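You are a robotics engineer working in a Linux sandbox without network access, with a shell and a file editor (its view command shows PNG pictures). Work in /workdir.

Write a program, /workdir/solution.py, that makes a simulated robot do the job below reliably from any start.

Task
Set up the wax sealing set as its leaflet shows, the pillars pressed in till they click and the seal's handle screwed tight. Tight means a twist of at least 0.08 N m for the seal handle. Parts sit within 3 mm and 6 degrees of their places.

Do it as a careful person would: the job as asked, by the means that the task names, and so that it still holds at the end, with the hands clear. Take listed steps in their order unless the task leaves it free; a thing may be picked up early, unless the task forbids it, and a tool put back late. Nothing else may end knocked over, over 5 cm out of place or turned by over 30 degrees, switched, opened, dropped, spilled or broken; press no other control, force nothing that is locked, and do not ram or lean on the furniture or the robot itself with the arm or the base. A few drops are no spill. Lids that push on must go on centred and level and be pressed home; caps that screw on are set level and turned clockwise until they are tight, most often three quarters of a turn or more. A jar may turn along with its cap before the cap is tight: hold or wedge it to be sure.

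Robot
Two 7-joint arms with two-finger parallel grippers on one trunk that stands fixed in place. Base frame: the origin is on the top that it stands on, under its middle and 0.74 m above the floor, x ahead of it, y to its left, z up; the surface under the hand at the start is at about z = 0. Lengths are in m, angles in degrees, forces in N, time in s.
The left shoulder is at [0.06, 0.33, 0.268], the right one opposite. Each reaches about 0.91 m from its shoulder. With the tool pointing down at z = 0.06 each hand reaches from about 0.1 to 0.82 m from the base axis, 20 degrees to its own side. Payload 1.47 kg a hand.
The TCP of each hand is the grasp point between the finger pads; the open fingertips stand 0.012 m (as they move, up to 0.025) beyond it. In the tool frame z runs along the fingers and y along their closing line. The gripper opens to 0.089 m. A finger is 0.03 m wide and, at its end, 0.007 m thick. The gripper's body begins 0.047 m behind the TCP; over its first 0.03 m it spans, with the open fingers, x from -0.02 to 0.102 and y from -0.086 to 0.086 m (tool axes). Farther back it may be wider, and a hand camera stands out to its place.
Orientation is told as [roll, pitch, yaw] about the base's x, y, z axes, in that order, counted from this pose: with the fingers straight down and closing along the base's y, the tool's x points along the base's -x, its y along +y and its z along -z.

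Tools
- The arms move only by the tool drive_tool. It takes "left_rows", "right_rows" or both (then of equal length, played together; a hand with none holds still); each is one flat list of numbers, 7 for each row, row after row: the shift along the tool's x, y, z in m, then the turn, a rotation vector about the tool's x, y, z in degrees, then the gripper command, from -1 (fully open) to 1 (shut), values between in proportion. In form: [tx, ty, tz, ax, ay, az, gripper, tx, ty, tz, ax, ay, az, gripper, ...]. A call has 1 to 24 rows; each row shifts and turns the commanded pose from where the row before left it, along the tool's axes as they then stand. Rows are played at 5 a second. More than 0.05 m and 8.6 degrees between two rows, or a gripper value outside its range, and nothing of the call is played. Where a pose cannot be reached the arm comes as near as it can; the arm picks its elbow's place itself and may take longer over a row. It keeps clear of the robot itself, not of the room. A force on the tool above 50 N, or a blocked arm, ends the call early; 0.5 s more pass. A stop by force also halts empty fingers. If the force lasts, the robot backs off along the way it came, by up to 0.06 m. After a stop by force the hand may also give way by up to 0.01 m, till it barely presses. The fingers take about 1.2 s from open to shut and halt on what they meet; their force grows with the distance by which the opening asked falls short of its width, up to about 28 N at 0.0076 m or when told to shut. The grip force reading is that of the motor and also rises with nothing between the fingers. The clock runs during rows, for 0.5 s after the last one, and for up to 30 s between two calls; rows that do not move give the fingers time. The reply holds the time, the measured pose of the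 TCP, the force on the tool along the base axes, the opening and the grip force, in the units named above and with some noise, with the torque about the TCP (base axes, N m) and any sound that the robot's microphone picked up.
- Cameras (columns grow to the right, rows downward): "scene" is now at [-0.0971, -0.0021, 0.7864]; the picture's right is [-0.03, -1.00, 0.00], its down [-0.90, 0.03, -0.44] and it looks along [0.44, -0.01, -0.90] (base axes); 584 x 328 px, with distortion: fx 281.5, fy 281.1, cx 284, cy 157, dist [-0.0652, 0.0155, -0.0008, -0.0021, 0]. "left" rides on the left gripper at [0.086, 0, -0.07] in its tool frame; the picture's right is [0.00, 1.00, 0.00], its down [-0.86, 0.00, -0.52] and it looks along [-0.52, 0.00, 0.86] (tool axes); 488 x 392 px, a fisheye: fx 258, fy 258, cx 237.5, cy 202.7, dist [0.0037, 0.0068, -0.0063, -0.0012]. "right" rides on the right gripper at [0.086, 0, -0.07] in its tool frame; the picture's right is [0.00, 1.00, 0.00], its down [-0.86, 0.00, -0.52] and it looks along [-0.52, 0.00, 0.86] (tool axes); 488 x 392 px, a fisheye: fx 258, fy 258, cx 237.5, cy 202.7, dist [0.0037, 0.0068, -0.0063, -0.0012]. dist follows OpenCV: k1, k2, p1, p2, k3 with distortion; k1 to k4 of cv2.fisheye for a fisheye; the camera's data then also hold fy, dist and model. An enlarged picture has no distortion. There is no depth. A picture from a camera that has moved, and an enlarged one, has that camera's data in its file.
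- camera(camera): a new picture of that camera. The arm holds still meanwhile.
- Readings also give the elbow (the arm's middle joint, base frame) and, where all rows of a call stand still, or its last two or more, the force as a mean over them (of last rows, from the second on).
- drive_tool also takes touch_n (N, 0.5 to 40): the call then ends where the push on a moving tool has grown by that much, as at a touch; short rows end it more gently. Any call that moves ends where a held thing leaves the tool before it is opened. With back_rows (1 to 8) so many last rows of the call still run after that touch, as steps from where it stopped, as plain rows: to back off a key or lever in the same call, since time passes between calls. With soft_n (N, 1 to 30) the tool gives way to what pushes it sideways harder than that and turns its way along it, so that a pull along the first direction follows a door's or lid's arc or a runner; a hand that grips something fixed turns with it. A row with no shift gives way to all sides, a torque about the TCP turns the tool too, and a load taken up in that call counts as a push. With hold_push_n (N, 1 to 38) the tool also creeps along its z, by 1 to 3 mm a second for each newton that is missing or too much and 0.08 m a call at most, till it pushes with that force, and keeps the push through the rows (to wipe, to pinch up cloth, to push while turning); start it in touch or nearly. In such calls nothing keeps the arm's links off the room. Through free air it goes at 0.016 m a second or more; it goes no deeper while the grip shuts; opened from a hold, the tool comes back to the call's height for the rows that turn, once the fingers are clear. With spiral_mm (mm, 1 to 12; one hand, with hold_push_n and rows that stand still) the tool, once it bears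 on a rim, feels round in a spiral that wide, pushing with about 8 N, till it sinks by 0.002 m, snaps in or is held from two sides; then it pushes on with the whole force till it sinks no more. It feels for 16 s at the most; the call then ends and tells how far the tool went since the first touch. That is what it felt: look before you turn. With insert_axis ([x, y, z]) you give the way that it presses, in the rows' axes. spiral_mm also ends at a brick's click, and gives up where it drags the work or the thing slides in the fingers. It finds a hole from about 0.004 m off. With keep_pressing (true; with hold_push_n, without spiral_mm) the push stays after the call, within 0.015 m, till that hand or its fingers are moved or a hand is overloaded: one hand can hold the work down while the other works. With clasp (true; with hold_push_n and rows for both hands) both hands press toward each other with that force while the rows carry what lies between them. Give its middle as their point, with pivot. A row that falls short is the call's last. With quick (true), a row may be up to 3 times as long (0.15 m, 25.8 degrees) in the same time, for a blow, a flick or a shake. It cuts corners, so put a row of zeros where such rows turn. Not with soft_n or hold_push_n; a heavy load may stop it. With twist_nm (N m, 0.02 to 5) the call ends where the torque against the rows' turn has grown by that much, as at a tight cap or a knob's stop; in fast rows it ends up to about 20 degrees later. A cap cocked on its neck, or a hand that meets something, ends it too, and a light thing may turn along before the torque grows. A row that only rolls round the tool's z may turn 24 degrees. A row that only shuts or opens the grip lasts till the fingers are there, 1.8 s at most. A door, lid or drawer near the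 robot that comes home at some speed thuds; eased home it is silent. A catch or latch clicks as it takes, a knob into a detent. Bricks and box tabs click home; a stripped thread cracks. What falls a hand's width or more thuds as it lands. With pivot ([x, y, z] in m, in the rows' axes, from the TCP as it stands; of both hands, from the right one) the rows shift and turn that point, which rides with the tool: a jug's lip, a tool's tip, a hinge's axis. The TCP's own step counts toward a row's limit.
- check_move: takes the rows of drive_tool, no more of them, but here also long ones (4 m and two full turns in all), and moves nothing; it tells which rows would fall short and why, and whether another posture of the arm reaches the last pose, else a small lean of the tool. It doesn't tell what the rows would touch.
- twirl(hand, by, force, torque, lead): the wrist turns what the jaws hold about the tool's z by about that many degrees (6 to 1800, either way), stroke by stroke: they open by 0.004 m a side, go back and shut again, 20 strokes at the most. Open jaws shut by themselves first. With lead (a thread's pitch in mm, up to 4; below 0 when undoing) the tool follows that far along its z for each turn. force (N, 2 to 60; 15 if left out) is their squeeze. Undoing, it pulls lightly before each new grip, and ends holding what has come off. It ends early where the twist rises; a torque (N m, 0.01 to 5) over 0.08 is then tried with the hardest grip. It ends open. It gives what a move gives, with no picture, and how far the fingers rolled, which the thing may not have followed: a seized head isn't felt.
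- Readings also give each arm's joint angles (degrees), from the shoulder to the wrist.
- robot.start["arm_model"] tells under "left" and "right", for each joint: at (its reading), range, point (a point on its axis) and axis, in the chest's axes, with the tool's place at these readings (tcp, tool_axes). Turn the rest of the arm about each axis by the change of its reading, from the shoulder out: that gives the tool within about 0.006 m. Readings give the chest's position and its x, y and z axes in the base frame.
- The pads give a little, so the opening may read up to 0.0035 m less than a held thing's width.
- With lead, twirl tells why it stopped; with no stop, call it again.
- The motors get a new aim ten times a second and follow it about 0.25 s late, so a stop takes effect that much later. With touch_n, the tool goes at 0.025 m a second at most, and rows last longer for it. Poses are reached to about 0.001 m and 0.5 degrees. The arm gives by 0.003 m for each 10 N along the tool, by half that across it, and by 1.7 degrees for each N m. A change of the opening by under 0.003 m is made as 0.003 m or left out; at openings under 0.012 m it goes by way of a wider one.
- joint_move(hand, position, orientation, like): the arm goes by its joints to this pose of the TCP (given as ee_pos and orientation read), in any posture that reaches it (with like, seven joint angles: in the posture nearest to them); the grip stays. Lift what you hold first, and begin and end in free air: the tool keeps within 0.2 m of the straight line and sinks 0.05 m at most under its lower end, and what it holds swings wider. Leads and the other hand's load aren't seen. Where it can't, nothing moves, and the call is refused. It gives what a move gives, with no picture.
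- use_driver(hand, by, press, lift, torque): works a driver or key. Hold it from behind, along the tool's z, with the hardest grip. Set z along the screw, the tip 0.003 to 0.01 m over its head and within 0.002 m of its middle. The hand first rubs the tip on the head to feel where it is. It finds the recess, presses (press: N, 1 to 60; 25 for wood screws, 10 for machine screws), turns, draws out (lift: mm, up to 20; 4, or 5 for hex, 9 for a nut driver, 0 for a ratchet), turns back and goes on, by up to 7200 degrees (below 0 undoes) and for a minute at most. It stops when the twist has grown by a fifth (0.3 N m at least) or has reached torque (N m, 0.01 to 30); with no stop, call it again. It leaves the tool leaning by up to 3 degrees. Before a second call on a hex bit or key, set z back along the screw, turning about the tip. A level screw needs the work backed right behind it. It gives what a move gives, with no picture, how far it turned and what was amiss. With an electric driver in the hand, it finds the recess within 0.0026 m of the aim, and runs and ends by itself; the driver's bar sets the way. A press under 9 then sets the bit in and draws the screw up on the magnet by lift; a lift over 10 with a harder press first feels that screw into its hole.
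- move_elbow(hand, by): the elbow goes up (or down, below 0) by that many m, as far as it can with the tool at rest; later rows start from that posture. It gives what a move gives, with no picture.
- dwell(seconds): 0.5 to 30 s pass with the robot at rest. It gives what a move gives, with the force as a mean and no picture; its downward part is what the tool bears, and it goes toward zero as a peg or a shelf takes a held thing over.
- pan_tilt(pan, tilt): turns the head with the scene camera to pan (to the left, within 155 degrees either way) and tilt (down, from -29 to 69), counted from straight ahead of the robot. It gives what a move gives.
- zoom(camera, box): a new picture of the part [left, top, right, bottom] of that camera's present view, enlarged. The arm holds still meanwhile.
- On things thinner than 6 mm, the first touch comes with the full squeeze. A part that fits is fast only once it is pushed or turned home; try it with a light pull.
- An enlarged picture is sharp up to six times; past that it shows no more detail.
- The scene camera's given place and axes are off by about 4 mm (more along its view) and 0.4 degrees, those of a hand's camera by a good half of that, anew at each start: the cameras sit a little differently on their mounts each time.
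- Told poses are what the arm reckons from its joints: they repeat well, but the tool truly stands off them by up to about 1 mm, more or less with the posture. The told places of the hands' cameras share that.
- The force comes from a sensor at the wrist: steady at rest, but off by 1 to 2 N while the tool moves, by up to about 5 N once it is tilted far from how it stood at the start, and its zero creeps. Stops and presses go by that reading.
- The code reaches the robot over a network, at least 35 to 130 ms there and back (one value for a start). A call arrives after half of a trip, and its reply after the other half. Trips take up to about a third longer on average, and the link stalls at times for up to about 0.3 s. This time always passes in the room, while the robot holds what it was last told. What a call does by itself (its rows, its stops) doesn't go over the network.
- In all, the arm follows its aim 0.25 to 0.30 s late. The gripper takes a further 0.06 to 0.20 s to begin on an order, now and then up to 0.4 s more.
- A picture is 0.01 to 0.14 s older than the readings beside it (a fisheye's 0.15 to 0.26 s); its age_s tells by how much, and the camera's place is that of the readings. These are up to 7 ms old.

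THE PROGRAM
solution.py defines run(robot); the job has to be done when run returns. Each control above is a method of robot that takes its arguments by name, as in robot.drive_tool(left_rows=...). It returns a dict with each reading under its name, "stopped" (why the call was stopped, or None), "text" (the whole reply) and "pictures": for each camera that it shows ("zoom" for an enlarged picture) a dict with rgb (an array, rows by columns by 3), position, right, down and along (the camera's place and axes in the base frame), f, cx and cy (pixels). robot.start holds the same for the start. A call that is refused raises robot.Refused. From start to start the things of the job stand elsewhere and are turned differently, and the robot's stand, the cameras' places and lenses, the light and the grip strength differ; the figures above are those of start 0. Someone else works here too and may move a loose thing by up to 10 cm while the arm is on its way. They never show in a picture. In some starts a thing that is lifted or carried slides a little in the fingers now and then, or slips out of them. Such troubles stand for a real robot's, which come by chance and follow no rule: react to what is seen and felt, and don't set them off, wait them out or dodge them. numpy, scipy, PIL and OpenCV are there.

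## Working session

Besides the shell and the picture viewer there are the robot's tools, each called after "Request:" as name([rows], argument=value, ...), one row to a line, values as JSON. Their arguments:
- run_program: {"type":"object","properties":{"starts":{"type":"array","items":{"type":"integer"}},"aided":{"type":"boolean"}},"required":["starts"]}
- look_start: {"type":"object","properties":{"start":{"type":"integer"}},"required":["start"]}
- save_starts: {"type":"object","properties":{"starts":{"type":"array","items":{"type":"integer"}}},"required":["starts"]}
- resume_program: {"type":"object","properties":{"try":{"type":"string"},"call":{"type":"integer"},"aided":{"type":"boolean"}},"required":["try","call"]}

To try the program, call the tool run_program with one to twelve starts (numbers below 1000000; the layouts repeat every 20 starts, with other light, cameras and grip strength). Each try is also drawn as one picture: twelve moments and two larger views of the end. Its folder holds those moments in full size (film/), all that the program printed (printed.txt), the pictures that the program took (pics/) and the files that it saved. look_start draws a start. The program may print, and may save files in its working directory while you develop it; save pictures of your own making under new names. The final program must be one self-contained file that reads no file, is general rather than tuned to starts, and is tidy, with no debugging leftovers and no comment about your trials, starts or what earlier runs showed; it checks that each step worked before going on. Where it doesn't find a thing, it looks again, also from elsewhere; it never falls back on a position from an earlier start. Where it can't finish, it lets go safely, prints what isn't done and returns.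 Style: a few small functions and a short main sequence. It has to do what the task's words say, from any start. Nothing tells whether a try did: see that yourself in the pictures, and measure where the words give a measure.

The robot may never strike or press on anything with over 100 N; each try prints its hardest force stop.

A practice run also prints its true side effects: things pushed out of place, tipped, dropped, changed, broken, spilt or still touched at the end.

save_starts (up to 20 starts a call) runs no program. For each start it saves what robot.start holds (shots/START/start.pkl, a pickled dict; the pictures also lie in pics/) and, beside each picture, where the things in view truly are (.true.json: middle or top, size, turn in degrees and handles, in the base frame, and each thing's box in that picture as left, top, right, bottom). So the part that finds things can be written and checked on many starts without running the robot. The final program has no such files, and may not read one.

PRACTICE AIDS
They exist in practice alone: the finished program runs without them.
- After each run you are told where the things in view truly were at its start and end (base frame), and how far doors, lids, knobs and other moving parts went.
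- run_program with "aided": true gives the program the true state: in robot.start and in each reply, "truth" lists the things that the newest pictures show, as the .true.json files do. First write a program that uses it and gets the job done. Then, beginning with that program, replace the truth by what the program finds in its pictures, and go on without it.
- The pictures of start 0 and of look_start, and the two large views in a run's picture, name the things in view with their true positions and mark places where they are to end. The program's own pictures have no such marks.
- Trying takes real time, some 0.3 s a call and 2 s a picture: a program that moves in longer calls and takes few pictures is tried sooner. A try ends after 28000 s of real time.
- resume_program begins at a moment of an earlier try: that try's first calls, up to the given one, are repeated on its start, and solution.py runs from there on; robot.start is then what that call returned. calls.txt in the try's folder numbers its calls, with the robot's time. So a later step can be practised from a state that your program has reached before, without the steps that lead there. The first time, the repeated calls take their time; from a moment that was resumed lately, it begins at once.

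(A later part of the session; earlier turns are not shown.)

Request:
run_program(starts=[3,4,5,7,8,9,13,15,16,17,18,19])

```text
start 3: the program ran to its end; ended at 39 s after 32 calls; force stops 0; side effects: none; picture: runs/024_start3/film.png
truly, at the start (base frame, m): slate foot middle [0.271, -0.022, 0.018], turned -92.0 degrees; tea light middle [0.274, 0.302, 0.012], turned -178.0 degrees; stove plate middle [0.204, 0.21, 0.02], turned -90.0 degrees; melting spoon middle [0.336, -0.219, 0.015], turned 72.0 degrees; seal die middle [0.133, -0.134, 0.02], turned -143.0 degrees; brass pillar middle [0.304, 0.246, 0.046], turned -90.0 degrees; brass pillar middle [0.304, 0.201, 0.046], turned -90.0 degrees; brass pillar middle [0.304, 0.156, 0.046], turned -90.0 degrees; brass pillar middle [0.304, 0.111, 0.046], turned -90.0 degrees; seal handle middle [0.202, -0.16, 0.019], turned 124.0 degrees; sealing leaflet middle [0.503, -0.109, 0.133], turned -87.0 degrees; painting cloth middle [0.261, 0.457, 0.02], its own corners [[0.243, 0.454, 0.001], [0.202, 0.376, 0.007], [0.306, 0.427, 0.001], [0.356, 0.563, 0.018]], 29% lying open; sealing project board middle [0.244, -0.024, 0.012], turned -90.0 degrees
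truly, at the end (base frame, m): slate foot middle [0.271, -0.022, 0.018], turned -92.0 degrees; tea light middle [0.274, 0.302, 0.012], turned -178.0 degrees; stove plate middle [0.204, 0.21, 0.02], turned -90.0 degrees; melting spoon middle [0.336, -0.219, 0.015], turned 72.0 degrees; seal die middle [0.133, -0.134, 0.02], turned -143.0 degrees; brass pillar middle [0.304, 0.246, 0.046], turned -90.0 degrees; brass pillar middle [0.304, 0.201, 0.046], turned -90.0 degrees; brass pillar middle [0.304, 0.156, 0.046], turned -90.0 degrees; brass pillar middle [0.304, 0.111, 0.046], turned -90.0 degrees; seal handle middle [0.202, -0.16, 0.019], turned 124.0 degrees; painting cloth middle [0.261, 0.457, 0.02], its own corners [[0.243, 0.454, 0.001], [0.202, 0.376, 0.007], [0.306, 0.427, 0.001], [0.356, 0.563, 0.018]], 29% lying open; sealing leaflet middle [0.503, -0.109, 0.133], turned -87.0 degrees
finding the set: the board is not in sight; trying again
finding the set: the board is not in sight; trying again
finding the set: the board is not in sight; trying again
finding the set: the board is not in sight; trying again
finding the set: the board is not in sight; trying again
finding the set: the board is not in sight; trying again
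finding the set: the board is not in sight; trying again
finding the set: the board is not in sight; trying again
finding the set: the board is not in sight; trying again
Gave up, as finding the set did not work out. Not done: tea light, pillar 1, pillar 2, pillar 3, pillar 4, stove plate, spoon, die, handle

start 4: the program ran to its end; ended at 37 s after 32 calls; force stops 0; side effects: none; picture: runs/024_start4/film.png
truly, at the start (base frame, m): slate foot middle [0.288, 0.031, 0.018], turned -77.0 degrees; tea light middle [0.398, 0.253, 0.016], turned -165.0 degrees; stove plate middle [0.254, 0.26, 0.02], turned -90.0 degrees; melting spoon middle [0.392, -0.172, 0.015], turned 95.0 degrees; seal die middle [0.219, -0.227, 0.02], turned 114.0 degrees; brass pillar middle [0.354, 0.296, 0.046], turned -90.0 degrees; brass pillar middle [0.354, 0.251, 0.046], turned -90.0 degrees; brass pillar middle [0.354, 0.206, 0.046], turned -90.0 degrees; brass pillar middle [0.354, 0.161, 0.046], turned -90.0 degrees; seal handle middle [0.166, -0.06, 0.015], turned -120.0 degrees; sealing leaflet middle [0.539, -0.058, 0.133], turned -93.0 degrees; painting cloth middle [0.311, 0.507, 0.02], its own corners [[0.293, 0.504, 0.001], [0.252, 0.426, 0.007], [0.356, 0.477, 0.001], [0.405, 0.613, 0.018]], 29% lying open; sealing project board middle [0.294, 0.026, 0.012], turned -90.0 degrees; label feeder middle [0.325, 0.732, 0.038], turned -90.0 degrees; address label middle [0.287, 0.732, 0.075], turned -90.0 degrees
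truly, at the end (base frame, m): slate foot middle [0.288, 0.031, 0.018], turned -77.0 degrees; tea light middle [0.398, 0.253, 0.016], turned -165.0 degrees; stove plate middle [0.254, 0.26, 0.02], turned -90.0 degrees; melting spoon middle [0.392, -0.172, 0.015], turned 95.0 degrees; seal die middle [0.219, -0.227, 0.02], turned 114.0 degrees; brass pillar middle [0.354, 0.296, 0.046], turned -90.0 degrees; brass pillar middle [0.354, 0.251, 0.046], turned -90.0 degrees; brass pillar middle [0.354, 0.206, 0.046], turned -90.0 degrees; brass pillar middle [0.354, 0.161, 0.046], turned -90.0 degrees; seal handle middle [0.166, -0.06, 0.015], turned -120.0 degrees; painting cloth middle [0.311, 0.507, 0.02], its own corners [[0.293, 0.504, 0.001], [0.252, 0.426, 0.007], [0.356, 0.477, 0.001], [0.405, 0.613, 0.018]], 29% lying open
finding the set: the board is not in sight; trying again
finding the set: the board is not in sight; trying again
finding the set: the board is not in sight; trying again
finding the set: the board is not in sight; trying again
finding the set: the board is not in sight; trying again
finding the set: the board is not in sight; trying again
finding the set: the board is not in sight; trying again
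finding the set: the board is not in sight; trying again
finding the set: the board is not in sight; trying again
Gave up, as finding the set did not work out. Not done: tea light, pillar 1, pillar 2, pillar 3, pillar 4, stove plate, spoon, die, handle

start 5: the program ran to its end; ended at 38 s after 31 calls; force stops 0; side effects: none; picture: runs/024_start5/film.png
truly, at the start (base frame, m): slate foot middle [0.288, 0.094, 0.018], turned -9.0 degrees; tea light middle [0.234, 0.197, 0.016], turned -85.0 degrees; stove plate middle [0.254, 0.31, 0.02], turned -90.0 degrees; melting spoon middle [0.374, -0.134, 0.015], turned 170.0 degrees; seal die middle [0.204, -0.096, 0.02], turned -9.0 degrees; brass pillar middle [0.354, 0.346, 0.046], turned -90.0 degrees; brass pillar middle [0.354, 0.301, 0.046], turned -90.0 degrees; brass pillar middle [0.354, 0.256, 0.046], turned -90.0 degrees; brass pillar middle [0.354, 0.211, 0.046], turned -90.0 degrees; seal handle middle [0.18, -0.041, 0.019], turned -89.0 degrees; sealing leaflet middle [0.548, 0.063, 0.133], turned -90.0 degrees; painting cloth middle [0.311, 0.557, 0.02], its own corners [[0.293, 0.554, 0.001], [0.252, 0.476, 0.007], [0.356, 0.527, 0.001], [0.406, 0.663, 0.018]], 29% lying open; sealing project board middle [0.294, 0.076, 0.012], turned -90.0 degrees; address label middle [0.287, 0.782, 0.075], turned -90.0 degrees; label feeder middle [0.325, 0.782, 0.038], turned -90.0 degrees
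truly, at the end (base frame, m): slate foot middle [0.288, 0.094, 0.018], turned -9.0 degrees; tea light middle [0.234, 0.197, 0.016], turned -85.0 degrees; stove plate middle [0.254, 0.31, 0.02], turned -90.0 degrees; melting spoon middle [0.374, -0.134, 0.015], turned 170.0 degrees; seal die middle [0.204, -0.096, 0.02], turned -9.0 degrees; brass pillar middle [0.354, 0.346, 0.046], turned -90.0 degrees; brass pillar middle [0.354, 0.301, 0.046], turned -90.0 degrees; brass pillar middle [0.354, 0.256, 0.046], turned -90.0 degrees; brass pillar middle [0.354, 0.211, 0.046], turned -90.0 degrees; seal handle middle [0.18, -0.041, 0.019], turned -89.0 degrees; painting cloth middle [0.311, 0.557, 0.02], its own corners [[0.293, 0.554, 0.001], [0.252, 0.476, 0.007], [0.356, 0.527, 0.001], [0.406, 0.663, 0.018]], 29% lying open
finding the set: the board is not in sight; trying again
finding the set: the board is not in sight; trying again
finding the set: the board is not in sight; trying again
finding the set: the board is not in sight; trying again
finding the set: the board is not in sight; trying again
finding the set: the board is not in sight; trying again
finding the set: the board is not in sight; trying again
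finding the set: the board is not in sight; trying again
finding the set: the board is not in sight; trying again
Gave up, as finding the set did not work out. Not done: tea light, pillar 1, pillar 2, pillar 3, pillar 4, stove plate, spoon, die, handle

start 7: the program ran to its end; ended at 41 s after 32 calls; force stops 0; side effects: none; picture: runs/024_start7/film.png
truly, at the start (base frame, m): slate foot middle [0.359, -0.031, 0.018], turned 76.0 degrees; tea light middle [0.35, 0.285, 0.014], turned -93.0 degrees; stove plate middle [0.25, 0.201, 0.02], turned -89.0 degrees; melting spoon middle [0.359, -0.231, 0.023], turned -89.0 degrees; seal die middle [0.205, -0.322, 0.02], turned -153.0 degrees; brass pillar middle [0.349, 0.239, 0.046], turned -89.0 degrees; brass pillar middle [0.35, 0.194, 0.046], turned -89.0 degrees; brass pillar middle [0.351, 0.149, 0.046], turned -89.0 degrees; brass pillar middle [0.352, 0.104, 0.046], turned -89.0 degrees; seal handle middle [0.317, -0.345, 0.017], turned -47.0 degrees; sealing leaflet middle [0.537, 0.021, 0.133], turned -91.0 degrees; sealing project board middle [0.295, -0.032, 0.012], turned -89.0 degrees; painting cloth middle [0.311, 0.457, 0.02], its own corners [[0.293, 0.454, 0.001], [0.252, 0.376, 0.007], [0.356, 0.427, 0.001], [0.405, 0.563, 0.018]], 29% lying open
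truly, at the end (base frame, m): slate foot middle [0.359, -0.031, 0.018], turned 76.0 degrees; tea light middle [0.35, 0.285, 0.014], turned -93.0 degrees; stove plate middle [0.25, 0.201, 0.02], turned -89.0 degrees; melting spoon middle [0.359, -0.231, 0.023], turned -89.0 degrees; seal die middle [0.205, -0.322, 0.02], turned -153.0 degrees; brass pillar middle [0.349, 0.239, 0.046], turned -89.0 degrees; brass pillar middle [0.35, 0.194, 0.046], turned -89.0 degrees; brass pillar middle [0.351, 0.149, 0.046], turned -89.0 degrees; brass pillar middle [0.352, 0.104, 0.046], turned -89.0 degrees; seal handle middle [0.317, -0.345, 0.017], turned -47.0 degrees; painting cloth middle [0.311, 0.457, 0.02], its own corners [[0.293, 0.454, 0.001], [0.252, 0.376, 0.007], [0.356, 0.427, 0.001], [0.405, 0.563, 0.018]], 29% lying open
finding the set: the board is not in sight; trying again
finding the set: the board is not in sight; trying again
finding the set: the board is not in sight; trying again
finding the set: the board is not in sight; trying again
finding the set: the board is not in sight; trying again
finding the set: the board is not in sight; trying again
finding the set: the board is not in sight; trying again
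finding the set: the board is not in sight; trying again
finding the set: the board is not in sight; trying again
Gave up, as finding the set did not work out. Not done: tea light, pillar 1, pillar 2, pillar 3, pillar 4, stove plate, spoon, die, handle

start 8: the program ran to its end; ended at 36 s after 31 calls; force stops 0; side effects: none; picture: runs/024_start8/film.png
truly, at the start (base frame, m): slate foot middle [0.324, -0.024, 0.018], turned -90.0 degrees; tea light middle [0.312, 0.298, 0.013], turned -151.0 degrees; stove plate middle [0.304, 0.21, 0.02], turned -90.0 degrees; melting spoon middle [0.404, -0.224, 0.023], turned -90.0 degrees; seal die middle [0.211, -0.11, 0.016], turned -119.0 degrees; brass pillar middle [0.404, 0.246, 0.046], turned -90.0 degrees; brass pillar middle [0.404, 0.201, 0.046], turned -90.0 degrees; brass pillar middle [0.404, 0.156, 0.046], turned -90.0 degrees; brass pillar middle [0.404, 0.111, 0.046], turned -90.0 degrees; seal handle middle [0.289, -0.412, 0.011], turned -124.0 degrees; address label middle [0.337, 0.682, 0.075], turned -90.0 degrees; label feeder middle [0.375, 0.682, 0.038], turned -90.0 degrees; sealing leaflet middle [0.591, -0.049, 0.133], turned -90.0 degrees; teal tape gun middle [0.308, 0.821, 0.029], turned 2.0 degrees; sealing project board middle [0.344, -0.024, 0.012], turned -90.0 degrees; painting cloth middle [0.361, 0.457, 0.02], its own corners [[0.343, 0.454, 0.001], [0.302, 0.376, 0.007], [0.406, 0.427, 0.001], [0.456, 0.563, 0.018]], 29% lying open
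truly, at the end (base frame, m): slate foot middle [0.324, -0.024, 0.018], turned -90.0 degrees; tea light middle [0.312, 0.298, 0.013], turned -151.0 degrees; stove plate middle [0.304, 0.21, 0.02], turned -90.0 degrees; melting spoon middle [0.404, -0.224, 0.023], turned -90.0 degrees; seal die middle [0.211, -0.11, 0.016], turned -119.0 degrees; brass pillar middle [0.404, 0.246, 0.046], turned -90.0 degrees; brass pillar middle [0.404, 0.201, 0.046], turned -90.0 degrees; brass pillar middle [0.404, 0.156, 0.046], turned -90.0 degrees; brass pillar middle [0.404, 0.111, 0.046], turned -90.0 degrees; seal handle middle [0.289, -0.412, 0.011], turned -124.0 degrees; painting cloth middle [0.361, 0.457, 0.02], its own corners [[0.343, 0.454, 0.001], [0.302, 0.376, 0.007], [0.406, 0.427, 0.001], [0.456, 0.563, 0.018]], 29% lying open
finding the set: the board is not in sight; trying again
finding the set: the board is not in sight; trying again
finding the set: the board is not in sight; trying again
finding the set: the board is not in sight; trying again
finding the set: the board is not in sight; trying again
finding the set: the board is not in sight; trying again
finding the set: the board is not in sight; trying again
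finding the set: the board is not in sight; trying again
finding the set: the board is not in sight; trying again
Gave up, as finding the set did not work out. Not done: tea light, pillar 1, pillar 2, pillar 3, pillar 4, stove plate, spoon, die, handle

start 9: the program ran to its end; ended at 37 s after 31 calls; force stops 0; side effects: none; picture: runs/024_start9/film.png
truly, at the start (base frame, m): slate foot middle [0.297, -0.146, 0.018], turned 67.0 degrees; tea light middle [0.108, -0.172, 0.012], turned 127.0 degrees; stove plate middle [0.204, 0.11, 0.02], turned -90.0 degrees; melting spoon middle [0.372, -0.319, 0.009], turned -93.0 degrees; seal die middle [0.202, -0.318, 0.02], turned 99.0 degrees; brass pillar middle [0.304, 0.146, 0.046], turned -90.0 degrees; brass pillar middle [0.304, 0.101, 0.046], turned -90.0 degrees; brass pillar middle [0.304, 0.056, 0.046], turned -90.0 degrees; brass pillar middle [0.304, 0.011, 0.046], turned -90.0 degrees; seal handle middle [0.236, -0.476, 0.011], turned 141.0 degrees; sealing leaflet middle [0.519, -0.089, 0.133], turned -91.0 degrees; sealing project board middle [0.244, -0.124, 0.012], turned -90.0 degrees
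truly, at the end (base frame, m): slate foot middle [0.297, -0.146, 0.018], turned 67.0 degrees; tea light middle [0.108, -0.172, 0.012], turned 127.0 degrees; stove plate middle [0.204, 0.11, 0.02], turned -90.0 degrees; melting spoon middle [0.372, -0.319, 0.009], turned -93.0 degrees; seal die middle [0.202, -0.318, 0.02], turned 99.0 degrees; brass pillar middle [0.304, 0.146, 0.046], turned -90.0 degrees; brass pillar middle [0.304, 0.101, 0.046], turned -90.0 degrees; brass pillar middle [0.304, 0.056, 0.046], turned -90.0 degrees; brass pillar middle [0.304, 0.011, 0.046], turned -90.0 degrees; seal handle middle [0.236, -0.476, 0.011], turned 141.0 degrees; painting cloth middle [0.261, 0.357, 0.02], its own corners [[0.243, 0.354, 0.001], [0.202, 0.276, 0.007], [0.306, 0.327, 0.001], [0.355, 0.463, 0.018]], 29% lying open; address label middle [0.237, 0.582, 0.075], turned -90.0 degrees; label feeder middle [0.275, 0.582, 0.038], turned -90.0 degrees; sealing leaflet middle [0.519, -0.089, 0.133], turned -91.0 degrees
finding the set: the board is not in sight; trying again
finding the set: the board is not in sight; trying again
finding the set: the board is not in sight; trying again
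finding the set: the board is not in sight; trying again
finding the set: the board is not in sight; trying again
finding the set: the board is not in sight; trying again
finding the set: the board is not in sight; trying again
finding the set: the board is not in sight; trying again
finding the set: the board is not in sight; trying again
Gave up, as finding the set did not work out. Not done: tea light, pillar 1, pillar 2, pillar 3, pillar 4, stove plate, spoon, die, handle

start 13: the program ran to its end; ended at 37 s after 31 calls; force stops 0; side effects: none; picture: runs/024_start13/film.png
truly, at the start (base frame, m): slate foot middle [0.276, 0.06, 0.018], turned 172.0 degrees; tea light middle [0.2, -0.066, 0.016], turned -45.0 degrees; stove plate middle [0.204, 0.31, 0.02], turned -90.0 degrees; melting spoon middle [0.304, -0.124, 0.023], turned -90.0 degrees; seal die middle [0.175, -0.204, 0.02], turned 54.0 degrees; brass pillar middle [0.304, 0.346, 0.046], turned -90.0 degrees; brass pillar middle [0.304, 0.301, 0.046], turned -90.0 degrees; brass pillar middle [0.304, 0.256, 0.046], turned -90.0 degrees; brass pillar middle [0.304, 0.211, 0.046], turned -90.0 degrees; seal handle middle [0.148, 0.039, 0.019], turned -24.0 degrees; sealing leaflet middle [0.495, 0.096, 0.133], turned -93.0 degrees; painting cloth middle [0.261, 0.557, 0.02], its own corners [[0.243, 0.554, 0.001], [0.202, 0.476, 0.007], [0.306, 0.527, 0.001], [0.355, 0.663, 0.018]], 29% lying open; sealing project board middle [0.244, 0.076, 0.012], turned -90.0 degrees
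truly, at the end (base frame, m): slate foot middle [0.276, 0.06, 0.018], turned 172.0 degrees; tea light middle [0.2, -0.066, 0.016], turned -45.0 degrees; stove plate middle [0.204, 0.31, 0.02], turned -90.0 degrees; melting spoon middle [0.304, -0.124, 0.023], turned -90.0 degrees; seal die middle [0.175, -0.204, 0.02], turned 54.0 degrees; brass pillar middle [0.304, 0.346, 0.046], turned -90.0 degrees; brass pillar middle [0.304, 0.301, 0.046], turned -90.0 degrees; brass pillar middle [0.304, 0.256, 0.046], turned -90.0 degrees; brass pillar middle [0.304, 0.211, 0.046], turned -90.0 degrees; seal handle middle [0.148, 0.039, 0.019], turned -24.0 degrees; sealing leaflet middle [0.495, 0.096, 0.133], turned -93.0 degrees; painting cloth middle [0.261, 0.557, 0.02], its own corners [[0.243, 0.554, 0.001], [0.202, 0.476, 0.007], [0.306, 0.527, 0.001], [0.355, 0.663, 0.018]], 29% lying open
finding the set: the board is not in sight; trying again
finding the set: the board is not in sight; trying again
finding the set: the board is not in sight; trying again
finding the set: the board is not in sight; trying again
finding the set: the board is not in sight; trying again
finding the set: the board is not in sight; trying again
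finding the set: the board is not in sight; trying again
finding the set: the board is not in sight; trying again
finding the set: the board is not in sight; trying again
Gave up, as finding the set did not work out. Not done: tea light, pillar 1, pillar 2, pillar 3, pillar 4, stove plate, spoon, die, handle

start 15: the program ran to its end; ended at 36 s after 31 calls; force stops 0; side effects: none; picture: runs/024_start15/film.png
truly, at the start (base frame, m): slate foot middle [0.307, 0.032, 0.018], turned 101.0 degrees; tea light middle [0.177, 0.31, 0.016], turned -89.0 degrees; stove plate middle [0.254, 0.253, 0.02], turned -89.0 degrees; melting spoon middle [0.361, -0.111, 0.023], turned 15.0 degrees; seal die middle [0.284, -0.266, 0.02], turned 9.0 degrees; brass pillar middle [0.354, 0.291, 0.046], turned -89.0 degrees; brass pillar middle [0.355, 0.246, 0.046], turned -89.0 degrees; brass pillar middle [0.356, 0.201, 0.046], turned -89.0 degrees; brass pillar middle [0.357, 0.156, 0.046], turned -89.0 degrees; seal handle middle [0.38, -0.218, 0.019], turned 90.0 degrees; sealing leaflet middle [0.566, 0.01, 0.133], turned -89.0 degrees; painting cloth middle [0.311, 0.507, 0.02], its own corners [[0.293, 0.504, 0.001], [0.252, 0.426, 0.007], [0.356, 0.477, 0.001], [0.405, 0.613, 0.018]], 29% lying open; sealing project board middle [0.3, 0.02, 0.012], turned -89.0 degrees
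truly, at the end (base frame, m): slate foot middle [0.307, 0.032, 0.018], turned 101.0 degrees; tea light middle [0.177, 0.31, 0.016], turned -89.0 degrees; stove plate middle [0.254, 0.253, 0.02], turned -89.0 degrees; melting spoon middle [0.361, -0.111, 0.023], turned 15.0 degrees; seal die middle [0.284, -0.266, 0.02], turned 9.0 degrees; brass pillar middle [0.354, 0.291, 0.046], turned -89.0 degrees; brass pillar middle [0.355, 0.246, 0.046], turned -89.0 degrees; brass pillar middle [0.356, 0.201, 0.046], turned -89.0 degrees; brass pillar middle [0.357, 0.156, 0.046], turned -89.0 degrees; seal handle middle [0.38, -0.218, 0.019], turned 90.0 degrees; painting cloth middle [0.311, 0.507, 0.02], its own corners [[0.293, 0.504, 0.001], [0.252, 0.426, 0.007], [0.356, 0.477, 0.001], [0.405, 0.613, 0.018]], 29% lying open
finding the set: the board is not in sight; trying again
finding the set: the board is not in sight; trying again
finding the set: the board is not in sight; trying again
finding the set: the board is not in sight; trying again
finding the set: the board is not in sight; trying again
finding the set: the board is not in sight; trying again
finding the set: the board is not in sight; trying again
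finding the set: the board is not in sight; trying again
finding the set: the board is not in sight; trying again
Gave up, as finding the set did not work out. Not done: tea light, pillar 1, pillar 2, pillar 3, pillar 4, stove plate, spoon, die, handle

start 16: the program ran to its end; ended at 36 s after 31 calls; force stops 0; side effects: none; picture: runs/024_start16/film.png
truly, at the start (base frame, m): slate foot middle [0.263, 0.052, 0.018], turned -21.0 degrees; tea light middle [0.344, 0.375, 0.013], turned 124.0 degrees; stove plate middle [0.207, 0.287, 0.02], turned -90.0 degrees; melting spoon middle [0.304, -0.147, 0.023], turned -90.0 degrees; seal die middle [0.164, -0.247, 0.02], turned 152.0 degrees; brass pillar middle [0.307, 0.323, 0.046], turned -90.0 degrees; brass pillar middle [0.307, 0.278, 0.046], turned -90.0 degrees; brass pillar middle [0.306, 0.233, 0.046], turned -90.0 degrees; brass pillar middle [0.306, 0.188, 0.046], turned -90.0 degrees; seal handle middle [0.362, -0.197, 0.017], turned -22.0 degrees; sealing leaflet middle [0.508, 0.068, 0.133], turned -91.0 degrees; sealing project board middle [0.245, 0.053, 0.012], turned -90.0 degrees; painting cloth middle [0.261, 0.557, 0.02], its own corners [[0.243, 0.554, 0.001], [0.202, 0.476, 0.007], [0.306, 0.527, 0.001], [0.356, 0.663, 0.018]], 29% lying open; address label middle [0.237, 0.782, 0.075], turned -90.0 degrees
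truly, at the end (base frame, m): slate foot middle [0.263, 0.052, 0.018], turned -21.0 degrees; tea light middle [0.344, 0.375, 0.013], turned 124.0 degrees; stove plate middle [0.207, 0.287, 0.02], turned -90.0 degrees; melting spoon middle [0.304, -0.147, 0.023], turned -90.0 degrees; seal die middle [0.164, -0.247, 0.02], turned 152.0 degrees; brass pillar middle [0.307, 0.323, 0.046], turned -90.0 degrees; brass pillar middle [0.307, 0.278, 0.046], turned -90.0 degrees; brass pillar middle [0.306, 0.233, 0.046], turned -90.0 degrees; brass pillar middle [0.306, 0.188, 0.046], turned -90.0 degrees; seal handle middle [0.362, -0.197, 0.017], turned -22.0 degrees; painting cloth middle [0.261, 0.557, 0.02], its own corners [[0.243, 0.554, 0.001], [0.202, 0.476, 0.007], [0.306, 0.527, 0.001], [0.356, 0.663, 0.018]], 29% lying open
finding the set: the board is not in sight; trying again
finding the set: the board is not in sight; trying again
finding the set: the board is not in sight; trying again
finding the set: the board is not in sight; trying again
finding the set: the board is not in sight; trying again
finding the set: the board is not in sight; trying again
finding the set: the board is not in sight; trying again
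finding the set: the board is not in sight; trying again
finding the set: the board is not in sight; trying again
Gave up, as finding the set did not work out. Not done: tea light, pillar 1, pillar 2, pillar 3, pillar 4, stove plate, spoon, die, handle

start 17: the program ran to its end; ended at 39 s after 32 calls; force stops 0; side effects: none; picture: runs/024_start17/film.png
truly, at the start (base frame, m): slate foot middle [0.324, -0.074, 0.018], turned -90.0 degrees; tea light middle [0.24, -0.142, 0.016], turned 31.0 degrees; stove plate middle [0.304, 0.16, 0.02], turned -90.0 degrees; melting spoon middle [0.436, -0.036, 0.015], turned -99.0 degrees; seal die middle [0.312, -0.372, 0.02], turned -37.0 degrees; brass pillar middle [0.404, 0.196, 0.046], turned -90.0 degrees; brass pillar middle [0.404, 0.151, 0.046], turned -90.0 degrees; brass pillar middle [0.404, 0.106, 0.046], turned -90.0 degrees; brass pillar middle [0.404, 0.061, 0.046], turned -90.0 degrees; seal handle middle [0.299, -0.195, 0.02], turned 64.0 degrees; sealing leaflet middle [0.592, 0.046, 0.133], turned -92.0 degrees; sealing project board middle [0.344, -0.074, 0.012], turned -90.0 degrees; painting cloth middle [0.361, 0.407, 0.02], its own corners [[0.343, 0.404, 0.001], [0.302, 0.326, 0.007], [0.406, 0.377, 0.001], [0.455, 0.513, 0.018]], 29% lying open
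truly, at the end (base frame, m): slate foot middle [0.324, -0.074, 0.018], turned -90.0 degrees; tea light middle [0.24, -0.142, 0.016], turned 31.0 degrees; stove plate middle [0.304, 0.16, 0.02], turned -90.0 degrees; melting spoon middle [0.436, -0.036, 0.015], turned -99.0 degrees; seal die middle [0.312, -0.372, 0.02], turned -37.0 degrees; brass pillar middle [0.404, 0.196, 0.046], turned -90.0 degrees; brass pillar middle [0.404, 0.151, 0.046], turned -90.0 degrees; brass pillar middle [0.404, 0.106, 0.046], turned -90.0 degrees; brass pillar middle [0.404, 0.061, 0.046], turned -90.0 degrees; seal handle middle [0.299, -0.195, 0.02], turned 64.0 degrees; painting cloth middle [0.361, 0.407, 0.02], its own corners [[0.343, 0.404, 0.001], [0.302, 0.326, 0.007], [0.406, 0.377, 0.001], [0.455, 0.513, 0.018]], 29% lying open; address label middle [0.337, 0.632, 0.075], turned -90.0 degrees; label feeder middle [0.375, 0.632, 0.038], turned -90.0 degrees
finding the set: the board is not in sight; trying again
finding the set: the board is not in sight; trying again
finding the set: the board is not in sight; trying again
finding the set: the board is not in sight; trying again
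finding the set: the board is not in sight; trying again
finding the set: the board is not in sight; trying again
finding the set: the board is not in sight; trying again
finding the set: the board is not in sight; trying again
finding the set: the board is not in sight; trying again
Gave up, as finding the set did not work out. Not done: tea light, pillar 1, pillar 2, pillar 3, pillar 4, stove plate, spoon, die, handle

start 18: the program ran to its end; ended at 41 s after 33 calls; force stops 0; side effects: none; picture: runs/024_start18/film.png
truly, at the start (base frame, m): slate foot middle [0.292, 0.034, 0.018], turned -178.0 degrees; tea light middle [0.341, 0.31, 0.014], turned -112.0 degrees; stove plate middle [0.263, 0.231, 0.02], turned -93.0 degrees; melting spoon middle [0.364, -0.138, 0.015], turned -31.0 degrees; seal die middle [0.392, -0.253, 0.02], turned -107.0 degrees; brass pillar middle [0.365, 0.261, 0.046], turned -93.0 degrees; brass pillar middle [0.363, 0.216, 0.046], turned -93.0 degrees; brass pillar middle [0.36, 0.171, 0.046], turned -93.0 degrees; brass pillar middle [0.358, 0.126, 0.046], turned -93.0 degrees; seal handle middle [0.237, -0.106, 0.019], turned -24.0 degrees; sealing leaflet middle [0.56, 0.05, 0.133], turned -93.0 degrees; sealing project board middle [0.29, -0.005, 0.012], turned -93.0 degrees; painting cloth middle [0.311, 0.507, 0.02], its own corners [[0.293, 0.504, 0.001], [0.252, 0.426, 0.007], [0.356, 0.477, 0.001], [0.406, 0.613, 0.018]], 29% lying open
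truly, at the end (base frame, m): slate foot middle [0.292, 0.034, 0.018], turned -178.0 degrees; tea light middle [0.341, 0.31, 0.014], turned -112.0 degrees; stove plate middle [0.263, 0.231, 0.02], turned -93.0 degrees; melting spoon middle [0.364, -0.138, 0.015], turned -31.0 degrees; seal die middle [0.392, -0.253, 0.02], turned -107.0 degrees; brass pillar middle [0.365, 0.261, 0.046], turned -93.0 degrees; brass pillar middle [0.363, 0.216, 0.046], turned -93.0 degrees; brass pillar middle [0.36, 0.171, 0.046], turned -93.0 degrees; brass pillar middle [0.358, 0.126, 0.046], turned -93.0 degrees; seal handle middle [0.237, -0.106, 0.019], turned -24.0 degrees; painting cloth middle [0.311, 0.507, 0.02], its own corners [[0.293, 0.504, 0.001], [0.252, 0.426, 0.007], [0.356, 0.477, 0.001], [0.406, 0.613, 0.018]], 29% lying open
finding the set: the board is not in sight; trying again
finding the set: the board is not in sight; trying again
finding the set: the board is not in sight; trying again
finding the set: the board is not in sight; trying again
finding the set: the board is not in sight; trying again
finding the set: the board is not in sight; trying again
finding the set: the board is not in sight; trying again
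finding the set: the board is not in sight; trying again
finding the set: the board is not in sight; trying again
Gave up, as finding the set did not work out. Not done: tea light, pillar 1, pillar 2, pillar 3, pillar 4, stove plate, spoon, die, handle

start 19: the program ran to its end; ended at 38 s after 32 calls; force stops 0; side effects: none; picture: runs/024_start19/film.png
truly, at the start (base frame, m): slate foot middle [0.328, -0.06, 0.018], turned 162.0 degrees; tea light middle [0.326, 0.25, 0.008], turned 88.0 degrees; stove plate middle [0.246, 0.152, 0.02], turned -89.0 degrees; melting spoon middle [0.326, -0.263, 0.024], turned 105.0 degrees; seal die middle [0.183, -0.195, 0.02], turned 110.0 degrees; brass pillar middle [0.345, 0.19, 0.046], turned -89.0 degrees; brass pillar middle [0.346, 0.145, 0.046], turned -89.0 degrees; brass pillar middle [0.347, 0.1, 0.046], turned -89.0 degrees; brass pillar middle [0.347, 0.055, 0.046], turned -89.0 degrees; seal handle middle [0.399, -0.31, 0.019], turned 96.0 degrees; sealing leaflet middle [0.56, -0.029, 0.133], turned -92.0 degrees; sealing project board middle [0.29, -0.081, 0.012], turned -89.0 degrees; painting cloth middle [0.311, 0.407, 0.02], its own corners [[0.293, 0.404, 0.001], [0.252, 0.326, 0.007], [0.356, 0.377, 0.001], [0.405, 0.513, 0.018]], 29% lying open
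truly, at the end (base frame, m): slate foot middle [0.328, -0.06, 0.018], turned 162.0 degrees; tea light middle [0.326, 0.25, 0.008], turned 88.0 degrees; stove plate middle [0.246, 0.152, 0.02], turned -89.0 degrees; melting spoon middle [0.326, -0.263, 0.024], turned 105.0 degrees; seal die middle [0.183, -0.195, 0.02], turned 110.0 degrees; brass pillar middle [0.345, 0.19, 0.046], turned -89.0 degrees; brass pillar middle [0.346, 0.145, 0.046], turned -89.0 degrees; brass pillar middle [0.347, 0.1, 0.046], turned -89.0 degrees; brass pillar middle [0.347, 0.055, 0.046], turned -89.0 degrees; seal handle middle [0.399, -0.31, 0.019], turned 96.0 degrees; painting cloth middle [0.311, 0.407, 0.02], its own corners [[0.293, 0.404, 0.001], [0.252, 0.326, 0.007], [0.356, 0.377, 0.001], [0.405, 0.513, 0.018]], 29% lying open; address label middle [0.287, 0.632, 0.075], turned -90.0 degrees
finding the set: the board is not in sight; trying again
finding the set: the board is not in sight; trying again
finding the set: the board is not in sight; trying again
finding the set: the board is not in sight; trying again
finding the set: the board is not in sight; trying again
finding the set: the board is not in sight; trying again
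finding the set: the board is not in sight; trying again
finding the set: the board is not in sight; trying again
finding the set: the board is not in sight; trying again
Gave up, as finding the set did not work out. Not done: tea light, pillar 1, pillar 2, pillar 3, pillar 4, stove plate, spoon, die, handle
```

```bash
cd /workdir; ls runs | tail -20; for d in runs/024_*; do echo $d; grep -i board $d/log.txt | head -3; done; cat src/f_parts.py
```

```text
019_start0
020_start0
021_start0
022_start0
023_start1
023_start12
023_start2
023_start9
024_start13
024_start15
024_start16
024_start17
024_start18
024_start19
024_start3
024_start4
024_start5
024_start7
024_start8
024_start9
runs/024_start13
[7] board 0.0
[7] TROUBLE finding the set the board is not in sight
[10] board 0.0
runs/024_start15
[7] board 0.0
[7] TROUBLE finding the set the board is not in sight
[10] board 0.0
runs/024_start16
[7] board 0.0
[7] TROUBLE finding the set the board is not in sight
[10] board 0.0
runs/024_start17
[8] board 0.0
[8] TROUBLE finding the set the board is not in sight
[11] board 0.0
runs/024_start18
[9] board 0.0
[9] TROUBLE finding the set the board is not in sight
[12] board 0.0
runs/024_start19
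[8] board 0.0
[8] TROUBLE finding the set the board is not in sight
[11] board 0.0
runs/024_start3
[8] board 0.0
[8] TROUBLE finding the set the board is not in sight
[11] board 0.0
runs/024_start4
[8] board 0.0
[8] TROUBLE finding the set the board is not in sight
[11] board 0.0
runs/024_start5
[7] board 0.0
[7] TROUBLE finding the set the board is not in sight
[10] board 0.0
runs/024_start7
[8] board 0.0
[8] TROUBLE finding the set the board is not in sight
[11] board 0.0
runs/024_start8
[7] board 0.04
[7] TROUBLE finding the set the board is not in sight
[10] board 0.04
runs/024_start9
[7] board 0.07
[7] TROUBLE finding the set the board is not in sight
[10] board 0.07


# ---------------------------------------------------------------- the parts

@dataclass(eq=False)
class Part:
    """A part of the set; lengths in m, angles in degrees."""
    name: str
    shape: Shape
    rests: list                   # how it may lie about
    step: int                     # the least turn about its z that leaves it the same; 15 for round ones
    seat: np.ndarray = None       # its place on the slate
    entry: float = 0.0            # how far above the seat it begins to go in
    pinches: list = None          # points to grip and its width there, the best first
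    lean: int = 15                # how far the tool may lean when it is put in
    tilts: tuple = (0,)           # at which it may be set down on the way


def seat(at, z, yaw=0):
    return pose(np.r_[at, z] / 1000, spin(Z, yaw))


def lying(z, tilt):
    return pose(z * Z / 1000, spin(Y, tilt))


def pinch(z, width, x=0):
    return np.array([x, 0, z]) / 1000, width / 1000


FOOT = Part("slate foot", SLATE, [lying(8, 0)], 360)
CANDLE = Part("tea light", TEA_LIGHT, [lying(8, 0)], 15, seat(WELL, 15), 0.005, [pinch(12, 38)])
PILLARS = [Part(f"pillar {i + 1}", PILLAR, [lying(15, 0), lying(14, 90)], 15, seat(WELL + hole, 14), 0.006,
                [pinch(44, 12), pinch(28, 12)], lean=45, tilts=(90,)) for i, hole in enumerate(HOLES)]
STOVE = Part("stove plate", PLATE, [lying(16, 0), lying(8, 0)], 180, seat(WELL, 68.4), 0.007, [pinch(4, 56)], lean=38)
LADLE = Part("spoon", SPOON, [lying(8, 4), lying(13, 0)], 360, seat(WELL, 66.2, 180), 0.011,
             [pinch(13, 12, x=72), pinch(13, 12, x=58), pinch(11.7, 37), pinch(13, 12, x=88)], lean=45, tilts=(4,))
SEAL = Part("die", DIE, [lying(8, 0), lying(20, 90)], 90, seat(POCKET, 16), 0.004, [pinch(9.5, 24)], tilts=(0, 40))
KNOB = Part("handle", HANDLE, [lying(8, 0), lying(15.5, 83)], 15, seat(POCKET, 34), 0.005,
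            [pinch(50, 24.5)], lean=2, tilts=(0, 83))
PARTS = [CANDLE, *PILLARS, STOVE, LADLE, SEAL, KNOB]
THREAD, PITCH = 0.004, 0.001      # the handle is screwed down this far below its seat


def tidied(part, T):
    """The same pose, turned about the part's own axis so that its y is as level as its symmetry allows."""
    if angle(T[:3, 2], Z) < 0.5:
        return T
    turns = range(0, 360, 1 if part.step == 15 else part.step)
    return min((T @ turn(Z, a) for a in turns), key=lambda same: same[2, 0])


def off_seat(rig, part):
    """The part's pose, told from its seat."""
    return inverse(rig.place_of(FOOT.name) @ part.seat) @ rig.place_of(part.name)


def seated(rig, part):
    error = off_seat(rig, part)
    twist = (np.degrees(np.arctan2(error[1, 0], error[0, 0])) + part.step / 2) % part.step - part.step / 2
    return (np.hypot(*error[:2, 3]) < 0.0025 and -0.003 - THREAD * (part is KNOB) < error[2, 3] < 0.0022
            and angle(error[:3, 2], Z) < 4.5 and (part.step == 15 or abs(twist) < 5))


def remember(rig, part, T):
    """Notes a part's pose; the slate takes along what stands on it."""
    rig.things[part.name] = part.shape, tidied(part, T)
    for rider in rig.placed if part is FOOT else ():
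        rig.things[rider.name] = rider.shape, T @ rider.seat


def ways_to_lie(part):
    """The part's rests on the board, mostly, and on the bare top and on the slate."""
    return [shifted(rest, z * Z) for rest in part.rests for z in (0, 0, -0.008, 0.02 * (part is not FOOT))]


# ---------------------------------------------------------------- finding things

def find_furniture(rig, view):
    """The board by its colour, and the leaflet by its outline along the board's far side; roughly, from the head."""
    def facing(turns, middles):
        return (turns[:, 0, 1] > 0.96) & (middles[:, 0] < 0.8)
    wobble = np.array([0.012, 0.012, 0, 0, 0, 2])
    starts = [search(BOARD, [view], [pose()], facing, wobble)[0] for _ in range(4)]
    board, score = best_fit(BOARD, [view], starts, 2 * wobble, 40, doubt=LEVEL, reach=0.02)
    note('board', round(score, 2))
    if score < 0.25:
        raise Trouble("the board is not in sight")
    starts = [board @ pose(at) for at in box(range(-250, 251, 25), range(110, 270, 25), (0,))]
    leaflet = best_fit(LEAFLET, [view], starts, 0, 0, doubt=LEVEL, reach=0.02)[0]
    rig.things.update(board=(BOARD, board), holders=(HOLDERS, board), leaflet=(LEAFLET, leaflet))


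def balance(rig, camera, view):
    """Takes a camera's colour cast out, by the board's green."""
    spots = apply(rig.place_of("board"), box(range(-300, 301, 10), range(-110, 111, 10), (8,)))
    light = np.log(view.sample(view.pixels(spots)[None])[0] + 4)
    light = light[np.isfinite(light).all(1)]
    if len(light) > 50:
        rig.tints[camera] = rig.tints[camera] * np.exp(np.median(light - light[:, 1:2], 0) - (-0.04, 0, -0.12))


def spot(rig, part, views, least=0.6):
    """Notes where the views show the part, roughly; tells whether they do."""
    def allowed(turns, middles):
        x, y, z = apply(inverse(rig.place_of("board")), middles).T
        return (abs(x) < 0.5) & (abs(y) < 0.3) & (middles[:, 0] > 0.03) & (z > 0) & (z < 0.11)
    reach = 0.001 + 0.04 * part.shape.radius
    T, merit = search(part.shape, views, ways_to_lie(part), allowed, np.array([reach, reach, 0.002, 1, 1, 10]))
    if merit >= least:
        rig.things[part.name] = part.shape, T
        for view in views:
            view.discount(part.shape, T)
    return merit >= least


def views_from_elsewhere(rig):
    """Close views of the board and the top around it, a stretch at a time."""
    for x in (0, -0.17, 0.17, -0.33, 0.33):
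        target = apply(rig.place_of("board"), (x, 0, 0.01))
        yield rig.look(rig.by_ease(target), target, 0.2, None, 2)


def sought(rig, part):
    """Each time round, notes another place where the part may be."""
    if part.name in rig.things:
        yield
    for views in chain(map(Rig.survey, [rig] * 2), views_from_elsewhere(rig)):
        if spot(rig, part, views, 0.45):
            yield


def close_fit(part, views, T):
    """The part's exact pose near T, and the part of its edges that the views bear out."""
    def near(turns, middles):
        return np.linalg.norm(middles - apply(T, part.shape.middle), axis=1) < 0.03
    rests = [pose(T[2, 3] * Z, T[:3, :3])] * 4 + ways_to_lie(part)
    found = [search(part.shape, views, rests, near, np.array([0.002, 0.002, 0.003, 8, 8, 10])) for _ in range(2)]
    starts = [T] + [start for start, _ in found]
    if part is FOOT:
        starts += [start @ turn(Z, 180) for start in starts]
    wobble = np.array([0.001] * 3 + [0.2 / part.shape.radius] * 3)
    T, score = best_fit(part.shape, views, starts, wobble, 24)
    T, score = best_fit(part.shape, views, [T], wobble / 2, 8)
    tilt = angle(T[:3, 2], Z)
    if tilt < 8:
        middle, R = apply(T, part.shape.middle), swing(T[:3, 2], Z) @ T[:3, :3]
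        level = fit(part.shape, views, pose(middle - R @ part.shape.middle, R), FREE[:3] + LEVEL[3:], 0.0015)
        note('level', round(tilt, 1), round(score, 2), round(level[1], 2))
        T, score = level if tilt < 2.5 or level[1] > score - 0.06 else (T, score)
    return T, score * (max(merit for _, merit in found) > 0.3)


def locate(rig, part):
    """Measures the part's pose from close by, and searches for it where it is gone."""
    for _ in sought(rig, part):
        shape, T = rig.things[part.name]
        middle = apply(T, shape.middle)
        views = rig.look(rig.by_ease(middle), middle, shape.radius + 0.02, part.name, 2)
        T, score = close_fit(part, views, T)
        note('fit', part.name, mm(T), round(angle(T[:3, 2], Z), 1), round(score, 2))
        if score > 0.33:
            return remember(rig, part, T)
        del rig.things[part.name]
    raise Trouble(f"the {part.name} is nowhere to be seen")


def calibrate(rig, arm):
    """Finds how a hand's camera really sits, from three views of the slate."""
    for _ in sought(rig, FOOT):
        views = rig.look([arm], apply(rig.place_of(FOOT.name), 0.02 * Z), 0.115, FOOT.name, 3)
        balance(rig, arm.side, views[0])
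        del rig.things[FOOT.name]
        if not spot(rig, FOOT, views):
            continue
        T, results = rig.place_of(FOOT.name), []
        for yaw in np.arctan2(T[1, 0], T[0, 0]) * 180 / np.pi + np.array([0, 180, 2, 182, -2, 178]):
            for view in views:
                view.camera = view.told
            start = pose((*T[:2, 3], 0.008), spin(Z, yaw))
            results.append((*fit(SLATE, views, start, LEVEL, 0.008, mount_doubt=MOUNT), inverse(views[0].told) @ views[0].camera))
        T, score, mount = max(results, key=lambda result: result[1])
        if score > 0.55:
            rig.things[FOOT.name], rig.mounts[arm.side] = (SLATE, T), mount
            return
        del rig.things[FOOT.name]
    raise Trouble("the slate foot is nowhere to be seen")


def get_bearings(rig):
    """Finds the board, the leaflet and the slate, calibrates the cameras, and notes where the parts lie."""
    for arm in rig.arms:
        rig.park(arm)
    rig.call("pan_tilt", pan=0, tilt=65)
    rig.head = camera_pose(rig.call("camera", camera="scene")["pictures"]["scene"])
    wide = rig.picture("scene", box((100, 680), (-500, 450), (0, 150)))
    find_furniture(rig, wide)
    balance(rig, "scene", wide)
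    for arm in rig.arms:
        calibrate(rig, arm)
    views = rig.survey()
    board = fit(BOARD, views[2:], rig.place_of("board"), LEVEL, 0.014)[0]
    rig.things.update(board=(BOARD, board), holders=(HOLDERS, board))
    fit(BOARD, views[:2], board, FIXED, 0.014, mount_doubt=MOUNT)
    rig.mounts["scene"] = inverse(views[0].told) @ views[0].camera
    wide.camera = wide.told @ rig.mounts["scene"]
    rig.things["leaflet"] = LEAFLET, fit(LEAFLET, [wide] + views[2:], rig.place_of("leaflet"), LEVEL, 0.02)[0]
    for part in (STOVE, CANDLE, LADLE, KNOB, SEAL, *PILLARS):
        spot(rig, part, views)
    note('bearings', {k: (*mm(v[1]).round().astype(int).tolist(), round(np.degrees(np.arctan2(v[1][1, 0], v[1][0, 0])))) for k, v in rig.things.items()})
    return True
```

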